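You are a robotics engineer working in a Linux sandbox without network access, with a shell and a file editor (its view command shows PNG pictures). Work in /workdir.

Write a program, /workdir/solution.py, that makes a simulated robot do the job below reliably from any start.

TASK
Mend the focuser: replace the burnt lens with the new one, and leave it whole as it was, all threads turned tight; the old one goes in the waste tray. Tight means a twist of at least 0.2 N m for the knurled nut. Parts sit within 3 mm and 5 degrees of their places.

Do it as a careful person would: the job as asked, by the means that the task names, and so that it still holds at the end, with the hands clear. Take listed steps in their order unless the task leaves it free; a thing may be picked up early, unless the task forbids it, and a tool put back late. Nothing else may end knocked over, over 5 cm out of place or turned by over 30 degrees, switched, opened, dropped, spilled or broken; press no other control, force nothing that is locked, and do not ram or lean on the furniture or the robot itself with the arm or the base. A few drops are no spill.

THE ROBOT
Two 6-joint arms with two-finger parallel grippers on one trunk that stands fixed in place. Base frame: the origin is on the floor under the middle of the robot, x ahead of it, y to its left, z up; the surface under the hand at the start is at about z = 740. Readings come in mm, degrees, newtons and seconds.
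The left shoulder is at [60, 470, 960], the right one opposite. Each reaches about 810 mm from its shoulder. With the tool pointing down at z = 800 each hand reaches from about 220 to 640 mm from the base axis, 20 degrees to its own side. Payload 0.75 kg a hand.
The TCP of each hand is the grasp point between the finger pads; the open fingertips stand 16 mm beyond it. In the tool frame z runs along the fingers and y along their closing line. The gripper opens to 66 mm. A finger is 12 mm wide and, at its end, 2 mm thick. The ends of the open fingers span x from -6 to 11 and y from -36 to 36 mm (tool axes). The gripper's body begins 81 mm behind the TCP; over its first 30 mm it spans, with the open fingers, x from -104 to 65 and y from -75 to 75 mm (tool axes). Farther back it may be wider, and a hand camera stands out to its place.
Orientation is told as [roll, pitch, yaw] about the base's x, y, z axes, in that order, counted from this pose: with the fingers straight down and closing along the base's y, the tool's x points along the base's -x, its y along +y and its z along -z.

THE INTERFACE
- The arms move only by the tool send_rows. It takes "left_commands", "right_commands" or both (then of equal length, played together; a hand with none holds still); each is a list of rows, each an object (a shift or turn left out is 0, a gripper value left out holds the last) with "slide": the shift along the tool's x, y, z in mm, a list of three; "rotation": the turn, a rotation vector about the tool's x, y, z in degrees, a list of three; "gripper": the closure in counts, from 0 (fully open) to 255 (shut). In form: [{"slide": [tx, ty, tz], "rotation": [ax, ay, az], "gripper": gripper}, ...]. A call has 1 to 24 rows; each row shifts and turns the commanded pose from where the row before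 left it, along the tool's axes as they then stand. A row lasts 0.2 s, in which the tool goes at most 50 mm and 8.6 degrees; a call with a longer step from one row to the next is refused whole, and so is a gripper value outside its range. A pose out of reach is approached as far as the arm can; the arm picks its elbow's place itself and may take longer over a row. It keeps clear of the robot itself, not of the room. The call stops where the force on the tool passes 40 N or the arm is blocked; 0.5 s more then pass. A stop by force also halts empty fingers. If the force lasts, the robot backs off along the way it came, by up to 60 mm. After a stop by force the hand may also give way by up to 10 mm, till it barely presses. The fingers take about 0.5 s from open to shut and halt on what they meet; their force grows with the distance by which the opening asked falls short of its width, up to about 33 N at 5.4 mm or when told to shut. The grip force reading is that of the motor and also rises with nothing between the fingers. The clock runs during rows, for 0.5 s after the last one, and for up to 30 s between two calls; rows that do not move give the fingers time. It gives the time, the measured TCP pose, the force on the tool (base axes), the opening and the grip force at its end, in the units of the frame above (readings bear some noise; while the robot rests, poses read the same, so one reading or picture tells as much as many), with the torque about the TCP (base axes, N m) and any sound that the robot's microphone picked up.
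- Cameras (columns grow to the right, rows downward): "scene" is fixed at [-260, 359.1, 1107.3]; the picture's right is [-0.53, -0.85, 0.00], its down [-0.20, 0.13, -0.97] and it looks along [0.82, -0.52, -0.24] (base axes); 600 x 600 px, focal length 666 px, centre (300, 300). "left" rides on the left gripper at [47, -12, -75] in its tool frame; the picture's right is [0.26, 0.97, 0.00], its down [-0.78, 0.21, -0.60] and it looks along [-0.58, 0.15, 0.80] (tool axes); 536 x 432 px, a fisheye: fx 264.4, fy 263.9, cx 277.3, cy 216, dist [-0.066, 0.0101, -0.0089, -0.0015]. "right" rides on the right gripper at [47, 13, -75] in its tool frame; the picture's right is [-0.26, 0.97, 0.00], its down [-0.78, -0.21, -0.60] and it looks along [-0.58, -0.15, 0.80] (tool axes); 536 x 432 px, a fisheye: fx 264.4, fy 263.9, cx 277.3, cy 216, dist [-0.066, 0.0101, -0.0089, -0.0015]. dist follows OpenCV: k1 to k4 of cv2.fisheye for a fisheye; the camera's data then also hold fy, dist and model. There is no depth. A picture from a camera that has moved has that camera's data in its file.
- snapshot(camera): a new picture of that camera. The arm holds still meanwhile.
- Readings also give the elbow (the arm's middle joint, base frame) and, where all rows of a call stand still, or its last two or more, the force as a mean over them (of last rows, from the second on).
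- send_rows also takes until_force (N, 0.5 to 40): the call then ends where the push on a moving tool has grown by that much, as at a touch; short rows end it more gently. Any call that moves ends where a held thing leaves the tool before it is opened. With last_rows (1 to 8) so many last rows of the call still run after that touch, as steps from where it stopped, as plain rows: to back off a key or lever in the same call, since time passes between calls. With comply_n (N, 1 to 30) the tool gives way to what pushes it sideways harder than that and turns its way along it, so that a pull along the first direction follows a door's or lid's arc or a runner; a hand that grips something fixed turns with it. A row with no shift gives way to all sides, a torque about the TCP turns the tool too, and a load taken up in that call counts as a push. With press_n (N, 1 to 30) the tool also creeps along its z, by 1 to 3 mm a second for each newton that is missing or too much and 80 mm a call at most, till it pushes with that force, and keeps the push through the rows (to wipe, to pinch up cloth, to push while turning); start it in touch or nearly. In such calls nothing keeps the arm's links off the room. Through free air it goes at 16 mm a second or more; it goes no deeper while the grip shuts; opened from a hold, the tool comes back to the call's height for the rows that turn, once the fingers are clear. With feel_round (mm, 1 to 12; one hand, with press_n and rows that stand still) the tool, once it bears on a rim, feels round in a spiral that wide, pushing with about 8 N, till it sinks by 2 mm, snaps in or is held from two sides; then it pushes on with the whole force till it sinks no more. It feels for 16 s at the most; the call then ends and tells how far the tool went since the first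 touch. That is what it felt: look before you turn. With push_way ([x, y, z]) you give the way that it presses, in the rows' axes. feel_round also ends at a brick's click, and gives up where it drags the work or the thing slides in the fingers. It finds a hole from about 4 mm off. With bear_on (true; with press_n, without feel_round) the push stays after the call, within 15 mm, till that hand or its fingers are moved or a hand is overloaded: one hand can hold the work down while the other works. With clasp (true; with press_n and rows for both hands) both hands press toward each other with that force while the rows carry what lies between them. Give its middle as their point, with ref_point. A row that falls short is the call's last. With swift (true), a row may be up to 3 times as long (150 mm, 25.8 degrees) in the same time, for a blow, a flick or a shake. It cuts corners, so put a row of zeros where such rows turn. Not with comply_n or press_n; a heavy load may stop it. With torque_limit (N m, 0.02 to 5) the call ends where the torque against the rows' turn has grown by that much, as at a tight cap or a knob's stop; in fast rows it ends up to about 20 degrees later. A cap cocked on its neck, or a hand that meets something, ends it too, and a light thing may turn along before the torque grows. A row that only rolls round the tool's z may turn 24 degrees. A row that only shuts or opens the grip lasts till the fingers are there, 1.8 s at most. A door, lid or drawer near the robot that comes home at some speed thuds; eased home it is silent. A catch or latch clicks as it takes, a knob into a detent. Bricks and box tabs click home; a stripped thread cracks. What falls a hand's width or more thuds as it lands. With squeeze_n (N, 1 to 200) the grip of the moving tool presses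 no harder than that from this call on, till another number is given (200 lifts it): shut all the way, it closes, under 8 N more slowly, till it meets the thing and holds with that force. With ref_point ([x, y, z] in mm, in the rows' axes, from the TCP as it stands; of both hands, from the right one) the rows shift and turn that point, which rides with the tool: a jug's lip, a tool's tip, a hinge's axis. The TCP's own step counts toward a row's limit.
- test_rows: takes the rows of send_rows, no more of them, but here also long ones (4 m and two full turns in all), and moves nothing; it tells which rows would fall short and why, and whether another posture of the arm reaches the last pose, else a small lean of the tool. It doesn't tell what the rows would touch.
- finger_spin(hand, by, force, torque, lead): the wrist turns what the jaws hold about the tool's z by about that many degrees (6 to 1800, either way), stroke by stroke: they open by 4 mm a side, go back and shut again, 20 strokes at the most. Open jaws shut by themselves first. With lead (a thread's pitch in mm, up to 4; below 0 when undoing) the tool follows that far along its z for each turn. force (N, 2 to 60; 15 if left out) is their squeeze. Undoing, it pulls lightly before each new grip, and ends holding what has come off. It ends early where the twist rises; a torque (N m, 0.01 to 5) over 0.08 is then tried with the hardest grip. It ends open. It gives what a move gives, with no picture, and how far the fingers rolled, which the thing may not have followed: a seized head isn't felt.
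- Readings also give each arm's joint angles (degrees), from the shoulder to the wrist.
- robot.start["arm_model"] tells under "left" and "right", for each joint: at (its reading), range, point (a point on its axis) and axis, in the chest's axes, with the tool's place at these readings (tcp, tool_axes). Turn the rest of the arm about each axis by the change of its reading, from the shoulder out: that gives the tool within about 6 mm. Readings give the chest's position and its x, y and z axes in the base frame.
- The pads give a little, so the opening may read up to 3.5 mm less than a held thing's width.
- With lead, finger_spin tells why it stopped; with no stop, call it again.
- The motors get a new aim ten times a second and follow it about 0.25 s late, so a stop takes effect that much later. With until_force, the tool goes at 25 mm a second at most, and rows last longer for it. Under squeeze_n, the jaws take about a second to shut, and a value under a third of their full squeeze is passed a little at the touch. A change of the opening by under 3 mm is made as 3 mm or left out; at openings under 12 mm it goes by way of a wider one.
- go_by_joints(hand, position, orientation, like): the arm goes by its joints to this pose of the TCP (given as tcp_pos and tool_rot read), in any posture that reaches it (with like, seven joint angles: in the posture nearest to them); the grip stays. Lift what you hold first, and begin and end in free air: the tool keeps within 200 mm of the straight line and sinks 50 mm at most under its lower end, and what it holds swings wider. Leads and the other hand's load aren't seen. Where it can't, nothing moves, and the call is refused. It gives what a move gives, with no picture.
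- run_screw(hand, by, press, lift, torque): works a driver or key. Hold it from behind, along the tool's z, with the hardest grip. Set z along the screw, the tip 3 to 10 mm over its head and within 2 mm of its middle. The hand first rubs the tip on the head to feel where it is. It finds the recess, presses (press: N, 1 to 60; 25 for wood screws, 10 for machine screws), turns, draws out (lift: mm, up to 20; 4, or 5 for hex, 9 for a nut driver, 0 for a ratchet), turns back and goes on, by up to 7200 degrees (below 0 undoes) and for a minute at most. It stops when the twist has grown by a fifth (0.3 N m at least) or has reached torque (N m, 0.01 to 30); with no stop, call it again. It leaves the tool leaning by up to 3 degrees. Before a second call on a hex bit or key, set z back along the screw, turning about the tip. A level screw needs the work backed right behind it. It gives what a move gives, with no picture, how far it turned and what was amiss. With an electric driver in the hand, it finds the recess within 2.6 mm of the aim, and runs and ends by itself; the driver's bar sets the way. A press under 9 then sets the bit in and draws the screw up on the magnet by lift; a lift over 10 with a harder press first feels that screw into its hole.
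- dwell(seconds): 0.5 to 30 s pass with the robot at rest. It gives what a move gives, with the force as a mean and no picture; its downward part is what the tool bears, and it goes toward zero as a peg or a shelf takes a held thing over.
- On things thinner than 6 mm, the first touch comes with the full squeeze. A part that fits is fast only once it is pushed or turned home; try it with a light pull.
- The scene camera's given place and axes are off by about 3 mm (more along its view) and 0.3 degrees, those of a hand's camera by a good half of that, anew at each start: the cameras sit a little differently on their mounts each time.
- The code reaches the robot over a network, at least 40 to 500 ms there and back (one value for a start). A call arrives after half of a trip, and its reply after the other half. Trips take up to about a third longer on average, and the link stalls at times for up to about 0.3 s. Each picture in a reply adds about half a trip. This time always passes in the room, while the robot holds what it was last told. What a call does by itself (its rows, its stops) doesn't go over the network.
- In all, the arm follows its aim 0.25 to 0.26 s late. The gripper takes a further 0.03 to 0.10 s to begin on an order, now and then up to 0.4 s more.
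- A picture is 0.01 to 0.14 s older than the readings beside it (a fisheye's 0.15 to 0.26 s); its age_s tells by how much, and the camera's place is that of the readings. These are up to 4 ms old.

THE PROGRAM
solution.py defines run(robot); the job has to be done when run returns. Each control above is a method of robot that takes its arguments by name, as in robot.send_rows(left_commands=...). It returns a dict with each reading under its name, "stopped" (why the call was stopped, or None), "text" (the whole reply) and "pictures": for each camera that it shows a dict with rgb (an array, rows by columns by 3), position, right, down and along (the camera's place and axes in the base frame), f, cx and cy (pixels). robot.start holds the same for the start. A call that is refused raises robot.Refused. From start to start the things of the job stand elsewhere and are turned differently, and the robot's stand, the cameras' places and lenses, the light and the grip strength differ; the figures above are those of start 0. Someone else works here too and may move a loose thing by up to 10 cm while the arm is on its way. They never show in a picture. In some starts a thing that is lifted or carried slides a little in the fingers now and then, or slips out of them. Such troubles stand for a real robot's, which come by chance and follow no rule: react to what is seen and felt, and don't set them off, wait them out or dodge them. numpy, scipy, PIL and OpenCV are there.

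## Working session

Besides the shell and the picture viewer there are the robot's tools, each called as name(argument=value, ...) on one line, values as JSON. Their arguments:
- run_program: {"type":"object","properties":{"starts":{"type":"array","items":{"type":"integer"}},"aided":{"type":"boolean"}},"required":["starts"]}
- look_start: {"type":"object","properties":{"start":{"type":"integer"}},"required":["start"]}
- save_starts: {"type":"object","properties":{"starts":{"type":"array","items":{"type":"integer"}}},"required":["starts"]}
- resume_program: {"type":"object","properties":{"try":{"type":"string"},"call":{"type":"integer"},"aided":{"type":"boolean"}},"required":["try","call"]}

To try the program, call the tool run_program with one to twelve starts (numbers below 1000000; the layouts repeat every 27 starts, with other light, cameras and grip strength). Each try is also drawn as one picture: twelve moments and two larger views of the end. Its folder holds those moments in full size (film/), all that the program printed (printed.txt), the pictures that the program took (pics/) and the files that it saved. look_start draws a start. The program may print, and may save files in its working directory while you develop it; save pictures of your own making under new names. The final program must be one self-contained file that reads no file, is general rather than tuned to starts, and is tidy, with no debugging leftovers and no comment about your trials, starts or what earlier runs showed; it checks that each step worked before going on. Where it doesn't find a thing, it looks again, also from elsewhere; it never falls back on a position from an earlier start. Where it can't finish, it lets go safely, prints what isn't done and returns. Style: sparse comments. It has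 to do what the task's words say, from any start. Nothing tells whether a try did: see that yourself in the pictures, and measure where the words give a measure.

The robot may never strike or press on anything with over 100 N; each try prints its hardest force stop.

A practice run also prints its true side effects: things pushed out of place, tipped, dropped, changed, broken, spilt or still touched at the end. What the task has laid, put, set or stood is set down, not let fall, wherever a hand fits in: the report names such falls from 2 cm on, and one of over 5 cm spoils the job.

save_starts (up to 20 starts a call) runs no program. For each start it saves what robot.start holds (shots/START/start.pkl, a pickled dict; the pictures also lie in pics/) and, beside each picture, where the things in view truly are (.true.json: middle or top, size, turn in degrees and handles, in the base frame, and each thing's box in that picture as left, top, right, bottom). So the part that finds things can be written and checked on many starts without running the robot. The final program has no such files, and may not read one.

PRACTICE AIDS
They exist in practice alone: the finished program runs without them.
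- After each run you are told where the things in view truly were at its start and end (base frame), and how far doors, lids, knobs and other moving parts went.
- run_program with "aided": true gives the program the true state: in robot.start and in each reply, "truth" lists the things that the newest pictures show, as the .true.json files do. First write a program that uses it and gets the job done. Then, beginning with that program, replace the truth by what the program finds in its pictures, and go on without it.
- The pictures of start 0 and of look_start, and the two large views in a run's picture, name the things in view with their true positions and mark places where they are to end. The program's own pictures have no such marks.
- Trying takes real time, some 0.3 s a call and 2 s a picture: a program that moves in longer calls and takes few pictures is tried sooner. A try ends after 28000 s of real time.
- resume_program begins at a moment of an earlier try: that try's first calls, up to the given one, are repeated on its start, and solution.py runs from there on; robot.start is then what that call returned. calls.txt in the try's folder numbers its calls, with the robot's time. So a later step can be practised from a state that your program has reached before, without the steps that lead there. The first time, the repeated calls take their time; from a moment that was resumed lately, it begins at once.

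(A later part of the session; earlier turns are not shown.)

run_program(starts=[14,12,18,20,2,4,6,7,8,10,11,19], aided=true)

```text
start 14: the program ran to its end; ended at 1199 s after 813 calls; force stops 0; side effects: none; picture: runs/054_start14/film.png
truly, at the start (base frame, mm): service stand middle [490.0, -66.0, 797.0], turned -96.0 degrees; collimator middle [490.0, -66.0, 766.0], turned -96.0 degrees; spacer block middle [490.0, -66.0, 785.0], turned -96.0 degrees; lens middle [536.0, -308.0, 748.0], turned -106.0 degrees; cover glass middle [490.0, -66.0, 820.0], turned -96.0 degrees; nozzle plate middle [490.0, -66.0, 843.0], turned -96.0 degrees; knurled nut middle [495.0, -20.0, 847.0], turned -96.0 degrees; knurled nut middle [485.0, -112.0, 847.0], turned -96.0 degrees; burnt lens middle [490.0, -66.0, 804.0], turned -96.0 degrees; waste tray top [610.0, 230.0, 744.0], turned -90.0 degrees; cylinder barrel middle [345.0, 290.0, 765.0], turned -81.0 degrees; waste tray middle [610.0, 230.0, 755.0], turned -90.0 degrees
truly, at the end (base frame, mm): service stand middle [489.0, -71.0, 797.0], turned -97.0 degrees; collimator middle [489.0, -70.0, 766.0], turned -97.0 degrees; spacer block middle [489.0, -71.0, 785.0], turned -97.0 degrees; lens middle [489.0, -71.0, 804.0], turned -98.0 degrees; cover glass middle [489.0, -70.0, 820.0], turned -98.0 degrees; nozzle plate middle [489.0, -71.0, 843.0], turned -97.0 degrees; knurled nut middle [495.0, -25.0, 847.0], turned 76.0 degrees; knurled nut middle [483.0, -117.0, 847.0], turned -96.0 degrees; burnt lens middle [612.0, 232.0, 752.0], turned -90.0 degrees; waste tray top [610.0, 230.0, 744.0], turned -90.0 degrees; cylinder barrel middle [345.0, 290.0, 765.0], turned -81.0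 degrees
The focuser is mended.
wall 07:36 1533

start 12: the program ran to its end; ended at 1243 s after 694 calls; force stops 0; side effects: none; picture: runs/054_start12/film.png
truly, at the start (base frame, mm): service stand middle [377.0, -162.0, 797.0], turned -27.0 degrees; collimator middle [377.0, -162.0, 766.0], turned -27.0 degrees; spacer block middle [377.0, -162.0, 785.0], turned -27.0 degrees; lens middle [597.0, -252.0, 748.0], turned -70.0 degrees; cover glass middle [377.0, -162.0, 820.0], turned -27.0 degrees; nozzle plate middle [377.0, -162.0, 843.0], turned -27.0 degrees; knurled nut middle [336.0, -141.0, 847.0], turned -27.0 degrees; knurled nut middle [418.0, -183.0, 847.0], turned -27.0 degrees; burnt lens middle [377.0, -162.0, 804.0], turned -27.0 degrees; waste tray top [564.0, 84.0, 744.0], turned 154.0 degrees; waste tray middle [564.0, 84.0, 755.0], turned 154.0 degrees; cylinder barrel middle [295.0, 290.0, 765.0], turned -81.0 degrees
truly, at the end (base frame, mm): service stand middle [376.0, -163.0, 797.0], turned -27.0 degrees; collimator middle [375.0, -163.0, 766.0], turned -27.0 degrees; spacer block middle [375.0, -163.0, 785.0], turned -27.0 degrees; lens middle [376.0, -164.0, 804.0], turned -27.0 degrees; cover glass middle [376.0, -163.0, 820.0], turned -27.0 degrees; nozzle plate middle [375.0, -163.0, 843.0], turned -27.0 degrees; knurled nut middle [335.0, -143.0, 847.0], turned -27.0 degrees; knurled nut middle [417.0, -184.0, 847.0], turned -24.0 degrees; burnt lens middle [567.0, 82.0, 752.0], turned 155.0 degrees; waste tray top [564.0, 84.0, 744.0], turned 154.0 degrees; cylinder barrel middle [295.0, 290.0, 765.0], turned -81.0 degrees
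The focuser is mended.
wall 07:37 1450

start 18: the program ran to its end; ended at 1288 s after 904 calls; force stops 0; side effects: none; picture: runs/054_start18/film.png
truly, at the start (base frame, mm): service stand middle [413.0, 18.0, 797.0], turned -45.0 degrees; collimator middle [413.0, 18.0, 766.0], turned -45.0 degrees; spacer block middle [413.0, 18.0, 785.0], turned -45.0 degrees; lens middle [606.0, -375.0, 748.0], turned -87.0 degrees; cover glass middle [413.0, 18.0, 820.0], turned -45.0 degrees; nozzle plate middle [413.0, 18.0, 843.0], turned -45.0 degrees; knurled nut middle [380.0, 50.0, 847.0], turned -45.0 degrees; knurled nut middle [446.0, -14.0, 847.0], turned -45.0 degrees; burnt lens middle [413.0, 18.0, 804.0], turned -45.0 degrees; waste tray top [510.0, 280.0, 744.0], turned -90.0 degrees; cylinder barrel middle [245.0, 340.0, 765.0], turned -81.0 degrees; waste tray middle [510.0, 280.0, 755.0], turned -90.0 degrees; leaflet middle [739.0, 14.0, 873.0], turned -98.0 degrees
truly, at the end (base frame, mm): service stand middle [415.0, 12.0, 797.0], turned -46.0 degrees; collimator middle [414.0, 13.0, 766.0], turned -46.0 degrees; spacer block middle [414.0, 12.0, 785.0], turned -46.0 degrees; lens middle [415.0, 13.0, 804.0], turned -45.0 degrees; cover glass middle [414.0, 13.0, 820.0], turned -46.0 degrees; nozzle plate middle [414.0, 12.0, 843.0], turned -46.0 degrees; knurled nut middle [382.0, 45.0, 847.0], turned -40.0 degrees; knurled nut middle [447.0, -21.0, 847.0], turned -57.0 degrees; burnt lens middle [514.0, 290.0, 752.0], turned -87.0 degrees; waste tray top [510.0, 280.0, 744.0], turned -90.0 degrees; cylinder barrel middle [245.0, 340.0, 765.0], turned -81.0 degrees; waste tray middle [510.0, 280.0, 755.0],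 turned -90.0 degrees
Setback: the burnt lens slipped out of the fingers
The focuser is mended.
wall 07:37 1666

start 20: the program ran to its end; ended at 1045 s after 682 calls; force stops 0; side effects: none; picture: runs/054_start20/film.png
truly, at the start (base frame, mm): service stand middle [403.0, -197.0, 797.0], turned -30.0 degrees; collimator middle [403.0, -197.0, 766.0], turned -30.0 degrees; spacer block middle [403.0, -197.0, 785.0], turned -30.0 degrees; lens middle [606.0, -332.0, 748.0], turned -74.0 degrees; cover glass middle [403.0, -197.0, 820.0], turned -30.0 degrees; nozzle plate middle [403.0, -197.0, 843.0], turned -30.0 degrees; knurled nut middle [363.0, -174.0, 847.0], turned -30.0 degrees; knurled nut middle [443.0, -220.0, 847.0], turned -30.0 degrees; burnt lens middle [403.0, -197.0, 804.0], turned -30.0 degrees; waste tray top [510.0, 180.0, 744.0], turned -90.0 degrees; cylinder barrel middle [245.0, 240.0, 765.0], turned -81.0 degrees; waste tray middle [510.0, 180.0, 755.0], turned -90.0 degrees
truly, at the end (base frame, mm): service stand middle [402.0, -202.0, 797.0], turned -33.0 degrees; collimator middle [402.0, -201.0, 766.0], turned -33.0 degrees; spacer block middle [402.0, -201.0, 785.0], turned -33.0 degrees; lens middle [401.0, -201.0, 804.0], turned -33.0 degrees; cover glass middle [401.0, -201.0, 820.0], turned -33.0 degrees; nozzle plate middle [401.0, -202.0, 843.0], turned -33.0 degrees; knurled nut middle [364.0, -176.0, 847.0], turned -27.0 degrees; knurled nut middle [441.0, -227.0, 847.0], turned -26.0 degrees; burnt lens middle [509.0, 188.0, 752.0], turned -88.0 degrees; waste tray top [510.0, 180.0, 744.0], turned -90.0 degrees; cylinder barrel middle [245.0, 240.0, 765.0], turned -81.0 degrees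; waste tray middle [510.0, 180.0, 755.0], turned -90.0 degrees
The focuser is mended.
wall 07:37 1199

start 2: the program ran to its end; ended at 439 s after 272 calls; force stops 0; side effects: none; picture: runs/054_start2/film.png
truly, at the start (base frame, mm): service stand middle [457.0, -66.0, 797.0], turned -54.0 degrees; collimator middle [457.0, -66.0, 766.0], turned -54.0 degrees; spacer block middle [457.0, -66.0, 785.0], turned -54.0 degrees; lens middle [644.0, -437.0, 748.0], turned -85.0 degrees; cover glass middle [457.0, -66.0, 820.0], turned -54.0 degrees; nozzle plate middle [457.0, -66.0, 843.0], turned -54.0 degrees; knurled nut middle [430.0, -29.0, 847.0], turned -54.0 degrees; knurled nut middle [484.0, -103.0, 847.0], turned -54.0 degrees; burnt lens middle [457.0, -66.0, 804.0], turned -54.0 degrees; waste tray top [560.0, 180.0, 744.0], turned -90.0 degrees; cylinder barrel middle [295.0, 240.0, 765.0], turned -81.0 degrees; waste tray middle [560.0, 180.0, 755.0], turned -90.0 degrees
truly, at the end (base frame, mm): service stand middle [463.0, -119.0, 797.0], turned -51.0 degrees; collimator middle [463.0, -119.0, 766.0], turned -51.0 degrees; spacer block middle [463.0, -119.0, 785.0], turned -51.0 degrees; lens middle [666.0, -378.0, 748.0], turned -89.0 degrees; cover glass middle [463.0, -119.0, 820.0], turned -51.0 degrees; nozzle plate middle [463.0, -119.0, 843.0], turned -51.0 degrees; knurled nut middle [333.0, -114.0, 752.0], turned -119.0 degrees; knurled nut middle [492.0, -155.0, 847.0], turned -51.0 degrees; burnt lens middle [463.0, -119.0, 804.0], turned -51.0 degrees; waste tray top [560.0, 180.0, 744.0], turned -90.0 degrees; cylinder barrel middle [295.0, 240.0, 765.0], turned -81.0 degrees
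staged 333,-114,752 y-119 t90 492,-155,847 y-51 t0 90
case over failed: there is no room to turn the knurled nut over
case side failed: the knurled nut cannot be found
wall 07:36 535

start 4: the program ran to its end; ended at 438 s after 262 calls; force stops 0; side effects: none; picture: runs/054_start4/film.png
truly, at the start (base frame, mm): service stand middle [468.0, -157.0, 797.0], turned -120.0 degrees; collimator middle [468.0, -157.0, 766.0], turned -120.0 degrees; spacer block middle [468.0, -157.0, 785.0], turned -120.0 degrees; lens middle [438.0, -326.0, 748.0], turned -88.0 degrees; cover glass middle [468.0, -157.0, 820.0], turned -120.0 degrees; nozzle plate middle [468.0, -157.0, 843.0], turned -120.0 degrees; knurled nut middle [491.0, -117.0, 847.0], turned -120.0 degrees; knurled nut middle [445.0, -197.0, 847.0], turned -120.0 degrees; burnt lens middle [468.0, -157.0, 804.0], turned -120.0 degrees; waste tray top [510.0, 180.0, 744.0], turned -90.0 degrees; cylinder barrel middle [245.0, 240.0, 765.0], turned -81.0 degrees; waste tray middle [510.0, 180.0, 755.0], turned -90.0 degrees
truly, at the end (base frame, mm): service stand middle [467.0, -157.0, 797.0], turned -119.0 degrees; collimator middle [468.0, -156.0, 766.0], turned -119.0 degrees; spacer block middle [468.0, -156.0, 785.0], turned -119.0 degrees; lens middle [438.0, -326.0, 748.0], turned -88.0 degrees; cover glass middle [467.0, -156.0, 820.0], turned -119.0 degrees; nozzle plate middle [467.0, -156.0, 843.0], turned -119.0 degrees; knurled nut middle [345.0, -111.0, 747.0], turned -15.0 degrees; knurled nut middle [445.0, -197.0, 847.0], turned -119.0 degrees; burnt lens middle [468.0, -156.0, 804.0], turned -119.0 degrees; waste tray top [510.0, 180.0, 744.0], turned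 -90.0 degrees; cylinder barrel middle [245.0, 240.0, 765.0], turned -81.0 degrees; waste tray middle [510.0, 180.0, 755.0], turned -90.0 degrees; leaflet middle [766.0, -104.0, 873.0], turned -73.0 degrees
staged 362,-128,747 y-134 t0 445,-197,847 y-119 t0 0
case over failed: no staging grasp
staged 371,-114,747 y-17 t0 445,-197,847 y-119 t0 0
case over failed: no staging grasp
wall 07:37 547

start 6: the program ran to its end; ended at 356 s after 209 calls; force stops 0; side effects: none; picture: runs/054_start6/film.png
truly, at the start (base frame, mm): service stand middle [529.0, -147.0, 797.0], turned -133.0 degrees; collimator middle [529.0, -147.0, 766.0], turned -133.0 degrees; spacer block middle [529.0, -147.0, 785.0], turned -133.0 degrees; lens middle [514.0, -348.0, 748.0], turned -88.0 degrees; cover glass middle [529.0, -147.0, 820.0], turned -133.0 degrees; nozzle plate middle [529.0, -147.0, 843.0], turned -133.0 degrees; knurled nut middle [561.0, -114.0, 847.0], turned -133.0 degrees; knurled nut middle [498.0, -181.0, 847.0], turned -133.0 degrees; burnt lens middle [529.0, -147.0, 804.0], turned -133.0 degrees; waste tray top [510.0, 180.0, 744.0], turned -90.0 degrees; cylinder barrel middle [245.0, 240.0, 765.0], turned -81.0 degrees; waste tray middle [510.0, 180.0, 755.0], turned -90.0 degrees
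truly, at the end (base frame, mm): service stand middle [475.0, -177.0, 797.0], turned -134.0 degrees; collimator middle [475.0, -177.0, 766.0], turned -134.0 degrees; spacer block middle [475.0, -177.0, 785.0], turned -134.0 degrees; lens middle [514.0, -348.0, 748.0], turned -88.0 degrees; cover glass middle [475.0, -177.0, 820.0], turned -134.0 degrees; nozzle plate middle [475.0, -177.0, 843.0], turned -134.0 degrees; knurled nut middle [369.0, -96.0, 752.0], turned -128.0 degrees; knurled nut middle [443.0, -210.0, 847.0], turned -134.0 degrees; burnt lens middle [475.0, -177.0, 804.0], turned -134.0 degrees; waste tray top [510.0, 180.0, 744.0], turned -90.0 degrees; cylinder barrel middle [245.0, 240.0, 765.0], turned -81.0 degrees; waste tray middle [510.0, 180.0, 755.0], turned -90.0 degrees; leaflet middle [770.0, -168.0, 873.0], turned -88.0 degrees
staged 369,-96,752 y-128 t90 443,-210,847 y-134 t0 90
case over failed: there is no room to turn the knurled nut over
case (0, 45) failed: there is no room to turn the knurled nut over
wall 07:36 556

start 7: the program ran to its end; ended at 554 s after 344 calls; force stops 2, the hardest at 41 N; side effects: none; picture: runs/054_start7/film.png
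truly, at the start (base frame, mm): service stand middle [484.0, -212.0, 797.0], turned -39.0 degrees; collimator middle [484.0, -212.0, 766.0], turned -39.0 degrees; spacer block middle [484.0, -212.0, 785.0], turned -39.0 degrees; lens middle [623.0, -283.0, 748.0], turned -72.0 degrees; cover glass middle [484.0, -212.0, 820.0], turned -39.0 degrees; nozzle plate middle [484.0, -212.0, 843.0], turned -39.0 degrees; knurled nut middle [448.0, -183.0, 847.0], turned -39.0 degrees; knurled nut middle [520.0, -241.0, 847.0], turned -39.0 degrees; burnt lens middle [484.0, -212.0, 804.0], turned -39.0 degrees; waste tray top [510.0, 180.0, 744.0], turned -90.0 degrees; waste tray middle [510.0, 180.0, 755.0], turned -90.0 degrees; cylinder barrel middle [245.0, 240.0, 765.0], turned -81.0 degrees
truly, at the end (base frame, mm): service stand middle [484.0, -212.0, 797.0], turned -39.0 degrees; collimator middle [484.0, -212.0, 766.0], turned -39.0 degrees; spacer block middle [484.0, -212.0, 785.0], turned -39.0 degrees; lens middle [623.0, -283.0, 748.0], turned -72.0 degrees; cover glass middle [484.0, -212.0, 820.0], turned -39.0 degrees; nozzle plate middle [484.0, -212.0, 843.0], turned -39.0 degrees; knurled nut middle [518.0, -184.0, 760.0], turned 62.0 degrees; knurled nut middle [520.0, -241.0, 847.0], turned -39.0 degrees; burnt lens middle [484.0, -212.0, 804.0], turned -39.0 degrees; leaflet middle [838.0, -130.0, 873.0], turned -93.0 degrees; cylinder barrel middle [245.0, 240.0, 765.0], turned -81.0 degrees; waste tray middle [510.0, 180.0, 755.0], turned -90.0 degrees
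case side failed: the knurled nut could not be picked up
over 70,30,0 fell 407,-192,760 y-165 t0 520,-241,847 y-39 t0 -> now 469,-329,747 y28 t0 520,-241,847 y-39 t0 thinks [ 466 -330  747] 0 88 s
   fetched 469,-329,776 y28 t0 520,-241,847 y-39 t0 390
over 0,-45,0 fell 518,-184,760 y62 t0 520,-241,847 y-39 t0 -> TROUBLE the knurled nut cannot be gripped where it lies; TROUBLE the knurled nut cannot be gripped where it lies; TROUBLE the knurled nut cannot be gripped where it lies; CAP
wall 07:36 721

start 8: the program ran to its end; ended at 550 s after 387 calls; force stops 0; side effects: none; picture: runs/054_start8/film.png
truly, at the start (base frame, mm): service stand middle [465.0, 53.0, 797.0], turned -66.0 degrees; collimator middle [465.0, 53.0, 766.0], turned -66.0 degrees; spacer block middle [465.0, 53.0, 785.0], turned -66.0 degrees; lens middle [649.0, -141.0, 748.0], turned -68.0 degrees; cover glass middle [464.0, 53.0, 820.0], turned -66.0 degrees; nozzle plate middle [464.0, 53.0, 843.0], turned -66.0 degrees; knurled nut middle [446.0, 95.0, 847.0], turned -66.0 degrees; knurled nut middle [483.0, 11.0, 847.0], turned -66.0 degrees; burnt lens middle [465.0, 53.0, 804.0], turned -66.0 degrees; waste tray top [510.0, 280.0, 744.0], turned -90.0 degrees; cylinder barrel middle [245.0, 340.0, 765.0], turned -81.0 degrees; waste tray middle [510.0, 280.0, 755.0], turned -90.0 degrees
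truly, at the end (base frame, mm): service stand middle [450.0, -100.0, 797.0], turned -64.0 degrees; collimator middle [450.0, -100.0, 766.0], turned -64.0 degrees; spacer block middle [450.0, -100.0, 785.0], turned -64.0 degrees; lens middle [701.0, -112.0, 748.0], turned -78.0 degrees; cover glass middle [450.0, -100.0, 820.0], turned -64.0 degrees; nozzle plate middle [450.0, -100.0, 843.0], turned -64.0 degrees; knurled nut middle [328.0, -93.0, 747.0], turned 22.0 degrees; knurled nut middle [470.0, -141.0, 847.0], turned -64.0 degrees; burnt lens middle [450.0, -100.0, 804.0], turned -64.0 degrees; waste tray top [510.0, 280.0, 744.0], turned -90.0 degrees; cylinder barrel middle [245.0, 340.0, 765.0], turned -81.0 degrees; waste tray middle [510.0, 280.0, 755.0], turned -90.0 degrees
over 0,42,0 fell 412,-118,760 y161 t0 470,-141,847 y-64 t0 -> now 321,-25,747 y-109 t0 470,-141,847 y-64 t0 thinks [319 -27 747] 0 85 s
   fetched 320,-27,774 y-109 t1 470,-141,847 y-64 t0 396
over -66,-30,0 fell 506,-144,760 y-131 t0 470,-141,847 y-64 t0 -> now 329,-92,747 y22 t0 470,-141,847 y-64 t0 thinks [332 -89 747] 0 88 s
   fetched 328,-92,776 y22 t1 470,-141,847 y-64 t0 539
wall 07:37 767

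start 10: the program ran to its end; ended at 255 s after 162 calls; force stops 0; side effects: none; picture: runs/054_start10/film.png
truly, at the start (base frame, mm): service stand middle [486.0, -269.0, 797.0], turned -153.0 degrees; collimator middle [486.0, -268.0, 766.0], turned -153.0 degrees; spacer block middle [486.0, -268.0, 785.0], turned -153.0 degrees; lens middle [376.0, -443.0, 748.0], turned 44.0 degrees; cover glass middle [486.0, -269.0, 820.0], turned -153.0 degrees; nozzle plate middle [486.0, -269.0, 843.0], turned -153.0 degrees; knurled nut middle [527.0, -248.0, 847.0], turned -153.0 degrees; knurled nut middle [445.0, -290.0, 847.0], turned -153.0 degrees; burnt lens middle [486.0, -268.0, 804.0], turned -153.0 degrees; waste tray top [510.0, 130.0, 744.0], turned -90.0 degrees; cylinder barrel middle [245.0, 190.0, 765.0], turned -81.0 degrees; waste tray middle [510.0, 130.0, 755.0], turned -90.0 degrees; leaflet middle [707.0, -231.0, 873.0], turned -92.0 degrees
truly, at the end (base frame, mm): service stand middle [486.0, -268.0, 797.0], turned -153.0 degrees; collimator middle [486.0, -268.0, 766.0], turned -153.0 degrees; spacer block middle [486.0, -268.0, 785.0], turned -153.0 degrees; lens middle [376.0, -443.0, 748.0], turned 44.0 degrees; cover glass middle [486.0, -268.0, 820.0], turned -153.0 degrees; nozzle plate middle [486.0, -268.0, 843.0], turned -153.0 degrees; knurled nut middle [570.0, -225.0, 754.0], turned 149.0 degrees; knurled nut middle [445.0, -289.0, 847.0], turned -153.0 degrees; burnt lens middle [486.0, -268.0, 804.0], turned -153.0 degrees; waste tray top [510.0, 130.0, 744.0], turned -90.0 degrees; leaflet middle [707.0, -231.0, 873.0], turned -92.0 degrees; cylinder barrel middle [245.0, 190.0, 765.0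], turned -81.0 degrees; waste tray middle [510.0, 130.0, 755.0], turned -90.0 degrees
over 58,8,0 fell 570,-225,754 y149 t131 445,-289,847 y-153 t0 -> now 570,-225,754 y149 t131 445,-289,847 y-153 t0 thinks [ 570 -227  747] 0 40 s
case (58, 8) failed: the knurled nut cannot be gripped where it lies
case (0, 90) failed: the knurled nut cannot be gripped where it lies
case (20, -40) failed: the knurled nut cannot be gripped where it lies
wall 07:37 341

start 11: the program ran to its end; ended at 100 s after 71 calls; force stops 0; side effects: none; picture: runs/054_start11/film.png
truly, at the start (base frame, mm): service stand middle [496.0, -114.0, 797.0], turned -27.0 degrees; collimator middle [496.0, -114.0, 766.0], turned -27.0 degrees; spacer block middle [496.0, -114.0, 785.0], turned -27.0 degrees; lens middle [686.0, -358.0, 748.0], turned -69.0 degrees; cover glass middle [496.0, -114.0, 820.0], turned -27.0 degrees; nozzle plate middle [496.0, -114.0, 843.0], turned -27.0 degrees; knurled nut middle [456.0, -93.0, 847.0], turned -27.0 degrees; knurled nut middle [537.0, -135.0, 847.0], turned -27.0 degrees; burnt lens middle [496.0, -114.0, 804.0], turned -27.0 degrees; waste tray top [560.0, 180.0, 744.0], turned -90.0 degrees; cylinder barrel middle [295.0, 240.0, 765.0], turned -81.0 degrees; waste tray middle [560.0, 180.0, 755.0], turned -90.0 degrees
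truly, at the end (base frame, mm): service stand middle [468.0, -135.0, 797.0], turned -27.0 degrees; collimator middle [468.0, -135.0, 766.0], turned -27.0 degrees; spacer block middle [468.0, -135.0, 785.0], turned -27.0 degrees; lens middle [686.0, -358.0, 748.0], turned -69.0 degrees; cover glass middle [468.0, -135.0, 820.0], turned -27.0 degrees; nozzle plate middle [467.0, -135.0, 843.0], turned -27.0 degrees; knurled nut middle [427.0, -114.0, 847.0], turned -27.0 degrees; knurled nut middle [509.0, -156.0, 847.0], turned -27.0 degrees; burnt lens middle [468.0, -135.0, 804.0], turned -27.0 degrees; cylinder barrel middle [295.0, 240.0, 765.0], turned -81.0 degrees; leaflet middle [849.0, 13.0, 873.0], turned -77.0 degrees
TROUBLE a place is out of reach
wall 07:37 158

start 19: the program ran to its end; ended at 561 s after 410 calls; force stops 13, the hardest at 55 N; side effects: none; picture: runs/054_start19/film.png
truly, at the start (base frame, mm): service stand middle [461.0, -69.0, 797.0], turned -69.0 degrees; collimator middle [461.0, -68.0, 766.0], turned -69.0 degrees; spacer block middle [461.0, -68.0, 785.0], turned -69.0 degrees; lens middle [673.0, -340.0, 748.0], turned -69.0 degrees; cover glass middle [461.0, -68.0, 820.0], turned -69.0 degrees; nozzle plate middle [461.0, -68.0, 843.0], turned -69.0 degrees; knurled nut middle [444.0, -26.0, 847.0], turned -69.0 degrees; knurled nut middle [477.0, -111.0, 847.0], turned -69.0 degrees; burnt lens middle [461.0, -68.0, 804.0], turned -69.0 degrees; waste tray top [510.0, 180.0, 744.0], turned -90.0 degrees; cylinder barrel middle [245.0, 240.0, 765.0], turned -81.0 degrees; waste tray middle [510.0, 180.0, 755.0], turned -90.0 degrees
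truly, at the end (base frame, mm): service stand middle [456.0, -130.0, 797.0], turned -66.0 degrees; collimator middle [456.0, -130.0, 766.0], turned -66.0 degrees; spacer block middle [456.0, -130.0, 785.0], turned -66.0 degrees; lens middle [468.0, -274.0, 748.0], turned -153.0 degrees; cover glass middle [456.0, -130.0, 820.0], turned -66.0 degrees; nozzle plate middle [456.0, -130.0, 843.0], turned -66.0 degrees; knurled nut middle [334.0, -127.0, 747.0], turned -106.0 degrees; knurled nut middle [474.0, -172.0, 847.0], turned -66.0 degrees; burnt lens middle [456.0, -130.0, 804.0], turned -66.0 degrees; waste tray top [510.0, 180.0, 744.0], turned -90.0 degrees; cylinder barrel middle [245.0, 240.0, 765.0], turned -81.0 degrees; waste tray middle [510.0, 180.0, 755.0], turned -90.0 degrees
over 25,42,0 fell 406,-125,760 y156 t0 474,-172,847 y-66 t0 -> now 316,-120,747 y-104 t0 474,-172,847 y-66 t0 thinks [ 317 -119  747] 0 91 s
   fetched 317,-120,777 y-104 t0 474,-172,847 y-66 t0 448
case over failed: the knurled nut could not be picked up
wall 07:37 715
```

```bash
cd /workdir; tail -15 runs/054_start11/notes.txt | cut -c1-220; cat tmp/t2.py; cat tmp/t5.py; cat tools/n.sh
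```

```text
45/13     haul [ 484.9  -127.7   836.79] [20.7 14.9 -5. ] 47.8
46/13     haul [ 476.6  -132.9   836.39] [21.5 14.7 -5. ] 47.8
47/13     haul [ 474.6  -134.6   836.39] [20.2 12.8 -5.1] 47.8
48/13     haul [ 470.8  -136.4   836.19] [19.8 13.7 -6.8] 47.8
48/13 hauled right [19.8 13.7 -6.8] 47.8
55/14     see stand 0.82 [ 469.38 -134.86  740.11] 152.1 tilt [-0.17  0.1 ] moved [-1.09 -0.43  0.11]
55/14 stand at [ 469.38 -134.86  740.11] 152.14692281870254 goal [ 467.65 -134.58] 151.84203668567423
59/15     see stand 0.89 [ 469.31 -134.    740.52] 151.1 tilt [-0.18 -0.09] moved [-0.08  0.86  0.42]
61/16     see stand 0.87 [ 469.6  -135.26  740.76] 152.3 tilt [-0.07 -0.11] moved [ 0.29 -1.27  0.23]
63/17     see stand 0.9 [ 470.41 -134.51  740.99] 152.3 tilt [-0.38 -0.2 ] moved [0.81 0.75 0.23]
65/18     see stand 0.79 [ 470.2  -134.54  740.42] 152.3 tilt [-0.33 -0.12] moved [-0.22 -0.04 -0.57]
65/18 calibrated [ 2.81  1.57 -0.07 -0.07  0.01] [   1.06  468.73 -134.61  740.  ] [-0. -0.] 152.9 19.3
67/19 spot lens [ 435. -255.] -30 seen 1.0 taken 0.0
71/20     see lens 0.76 [ 683.55 -356.55  739.65] 111.0 tilt [ 0.16 -0.17] moved [4.86 7.25 1.94]
71/20     like 0.88
exec(open('t.py').read().split("j,L,V=job_at('050_start23'")[0])
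def state(r,n,ncal=11):
    j,L,V=job_at(r,n); j.free[:]=False
    for v in V.values(): v.hand=j.right
    m=[l[4] for l in L if l[0]=='look' and l[4]['n']==n][0]; h=j.right; h.dp,h.dR,h.mount=m['dp'],m['dR'],m['mount']
    for l in L:
        if l[0]=='look' and l[1]=='right' and l[4]['n']<ncal: V[l[4]['n']].raw=l[4]['raw']
    j.chart([V[l[4]['n']] for l in L if l[0]=='look' and l[1]=='right' and l[4]['n']<ncal]); j.mark(j.stand,110,85); j.mark(j.tray,105,70); j.mark(last(L,'lens',ncal+1),75,40)
    return j,L,V
if __name__=='__main__':
  j,L,V=state('051_start20',27); h=j.right; name='lens'
  j.loose={'lens':pose([473,-118,756],rz(112))@FLIP}; here=j.loose['lens']
  g=j.choose(h,here,any_grasp(name,here),(name,),room=2,spare=0); print(grip_angle(inv(g.T)),g.width)
  from collections import Counter; C=Counter(); t=time.time()
  for spot in j.spots(name):
    for W in (spot,spot@pose(R=rz(180))):
        poses=landing(name,inv(g.T),W); hull=np.vstack([app(G,hull_points(h.side,66)) for G in poses])
        C[tuple(h.posture(G,3) is not None for G in poses[::7]),tuple(j.fits(h,G,60,(name,),7,3,45) is not None for G in poses[::7]),j.free[cell(hull[hull[:,2]<TOP+130])].mean()>.97]+=1
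  print(C,time.time()-t)
  cv2.imwrite('a.png',cv2.resize(j.free[::-1,::-1].astype(np.uint8)*255,None,fx=3,fy=3,interpolation=0))
import sys,time;sys.path[:0]=['/workdir/dev']
from job import *
class R: start=pickle.load(open('/workdir/shots/0/start.pkl','rb'))
def play(s,aims,still=1,**kw):
    s.q=np.array(aims[-1])-s.lag*0; s.raw=s.fk(s.q); s.command=s.raw; return dict(stopped=None)
Hand.play=play; Hand.ease=lambda s,lag,dq,soft=0:lag*0; Hand.learn=lambda s,w:None
j=Job(R()); h=j.right; rng=np.random.default_rng(int(sys.argv[1])); j.tray=pose([510,280,740]); j.stack=['blue','green']; j.nuts={}
from collections import Counter; C=Counter(); t0=time.time()
while time.time()-t0<100:
    h.dR=expm(rng.normal(0,.03,3)); j.stand=pose([rng.uniform(330,540),rng.uniform(-290,-60),740],rz(rng.uniform(0,360)))
    if not j.workable(j.stand): continue
    j.loose={}; h.holds=None
    try: g=j.plate_grasp('lens'); h.q=h.posture(j.within(h,j.stand@pose([0,0,120])@g)); h.raw=h.fk(h.q)
    except Exception as e: C['plate '+str(e)[:30]]+=1; continue
    name=rng.choice(['lens','nut 1']); W=pose([rng.uniform(230,700),rng.uniform(-540,100),740],rz(rng.uniform(0,360)))
    if gap(W,j.stand)<130: continue
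    j.loose[name]=W; W=j.lie_of(h,name)
    kind=rng.integers(3); grasps=([Grasp(g,66,47.5)],by_flats(),any_grasp(name,W))[kind] if name=='lens' else (by_knurl(),by_knurl(),any_grasp(name,W))[kind]
    k=j.choose(h,W,grasps,(name,),room=2,spare=0)
    if k is None: C['none']+=1; continue
    step='travel'
    try:
        j.travel(h,raised(W@k.T,65)); W=pose([*rng.normal(0,2,2),0])@W@pose(R=rz(rng.normal(0,1)))
        step='down'; h.move(raised(W@k.T,22)); h.move(W@k.T); h.holds,h.held=name,inv(h.pose)@W
        step='up'; h.move(raised(h.pose,30))
        step='back'; j.travel(h,j.stand@pose([0,0,138])@g)
        C['ok']+=1
    except Trouble as e:
        C[step]+=1; print(step,name,kind,I(W[:3,3]),round(j.reach(h,W[:3,3])),I(h.q),h.posture(W@k.T),round(tilt(k.T@pose(R=DOWN))))
print(C)
#!/bin/bash
# usage: n.sh run [indent]  notes up to an indent level
for d in /workdir/runs/$1*; do echo "== $d"; grep -vE "^[0-9/]+ {${2:-3},}[a-z]" $d/notes.txt | cut -c1-${3:-190}; done
```

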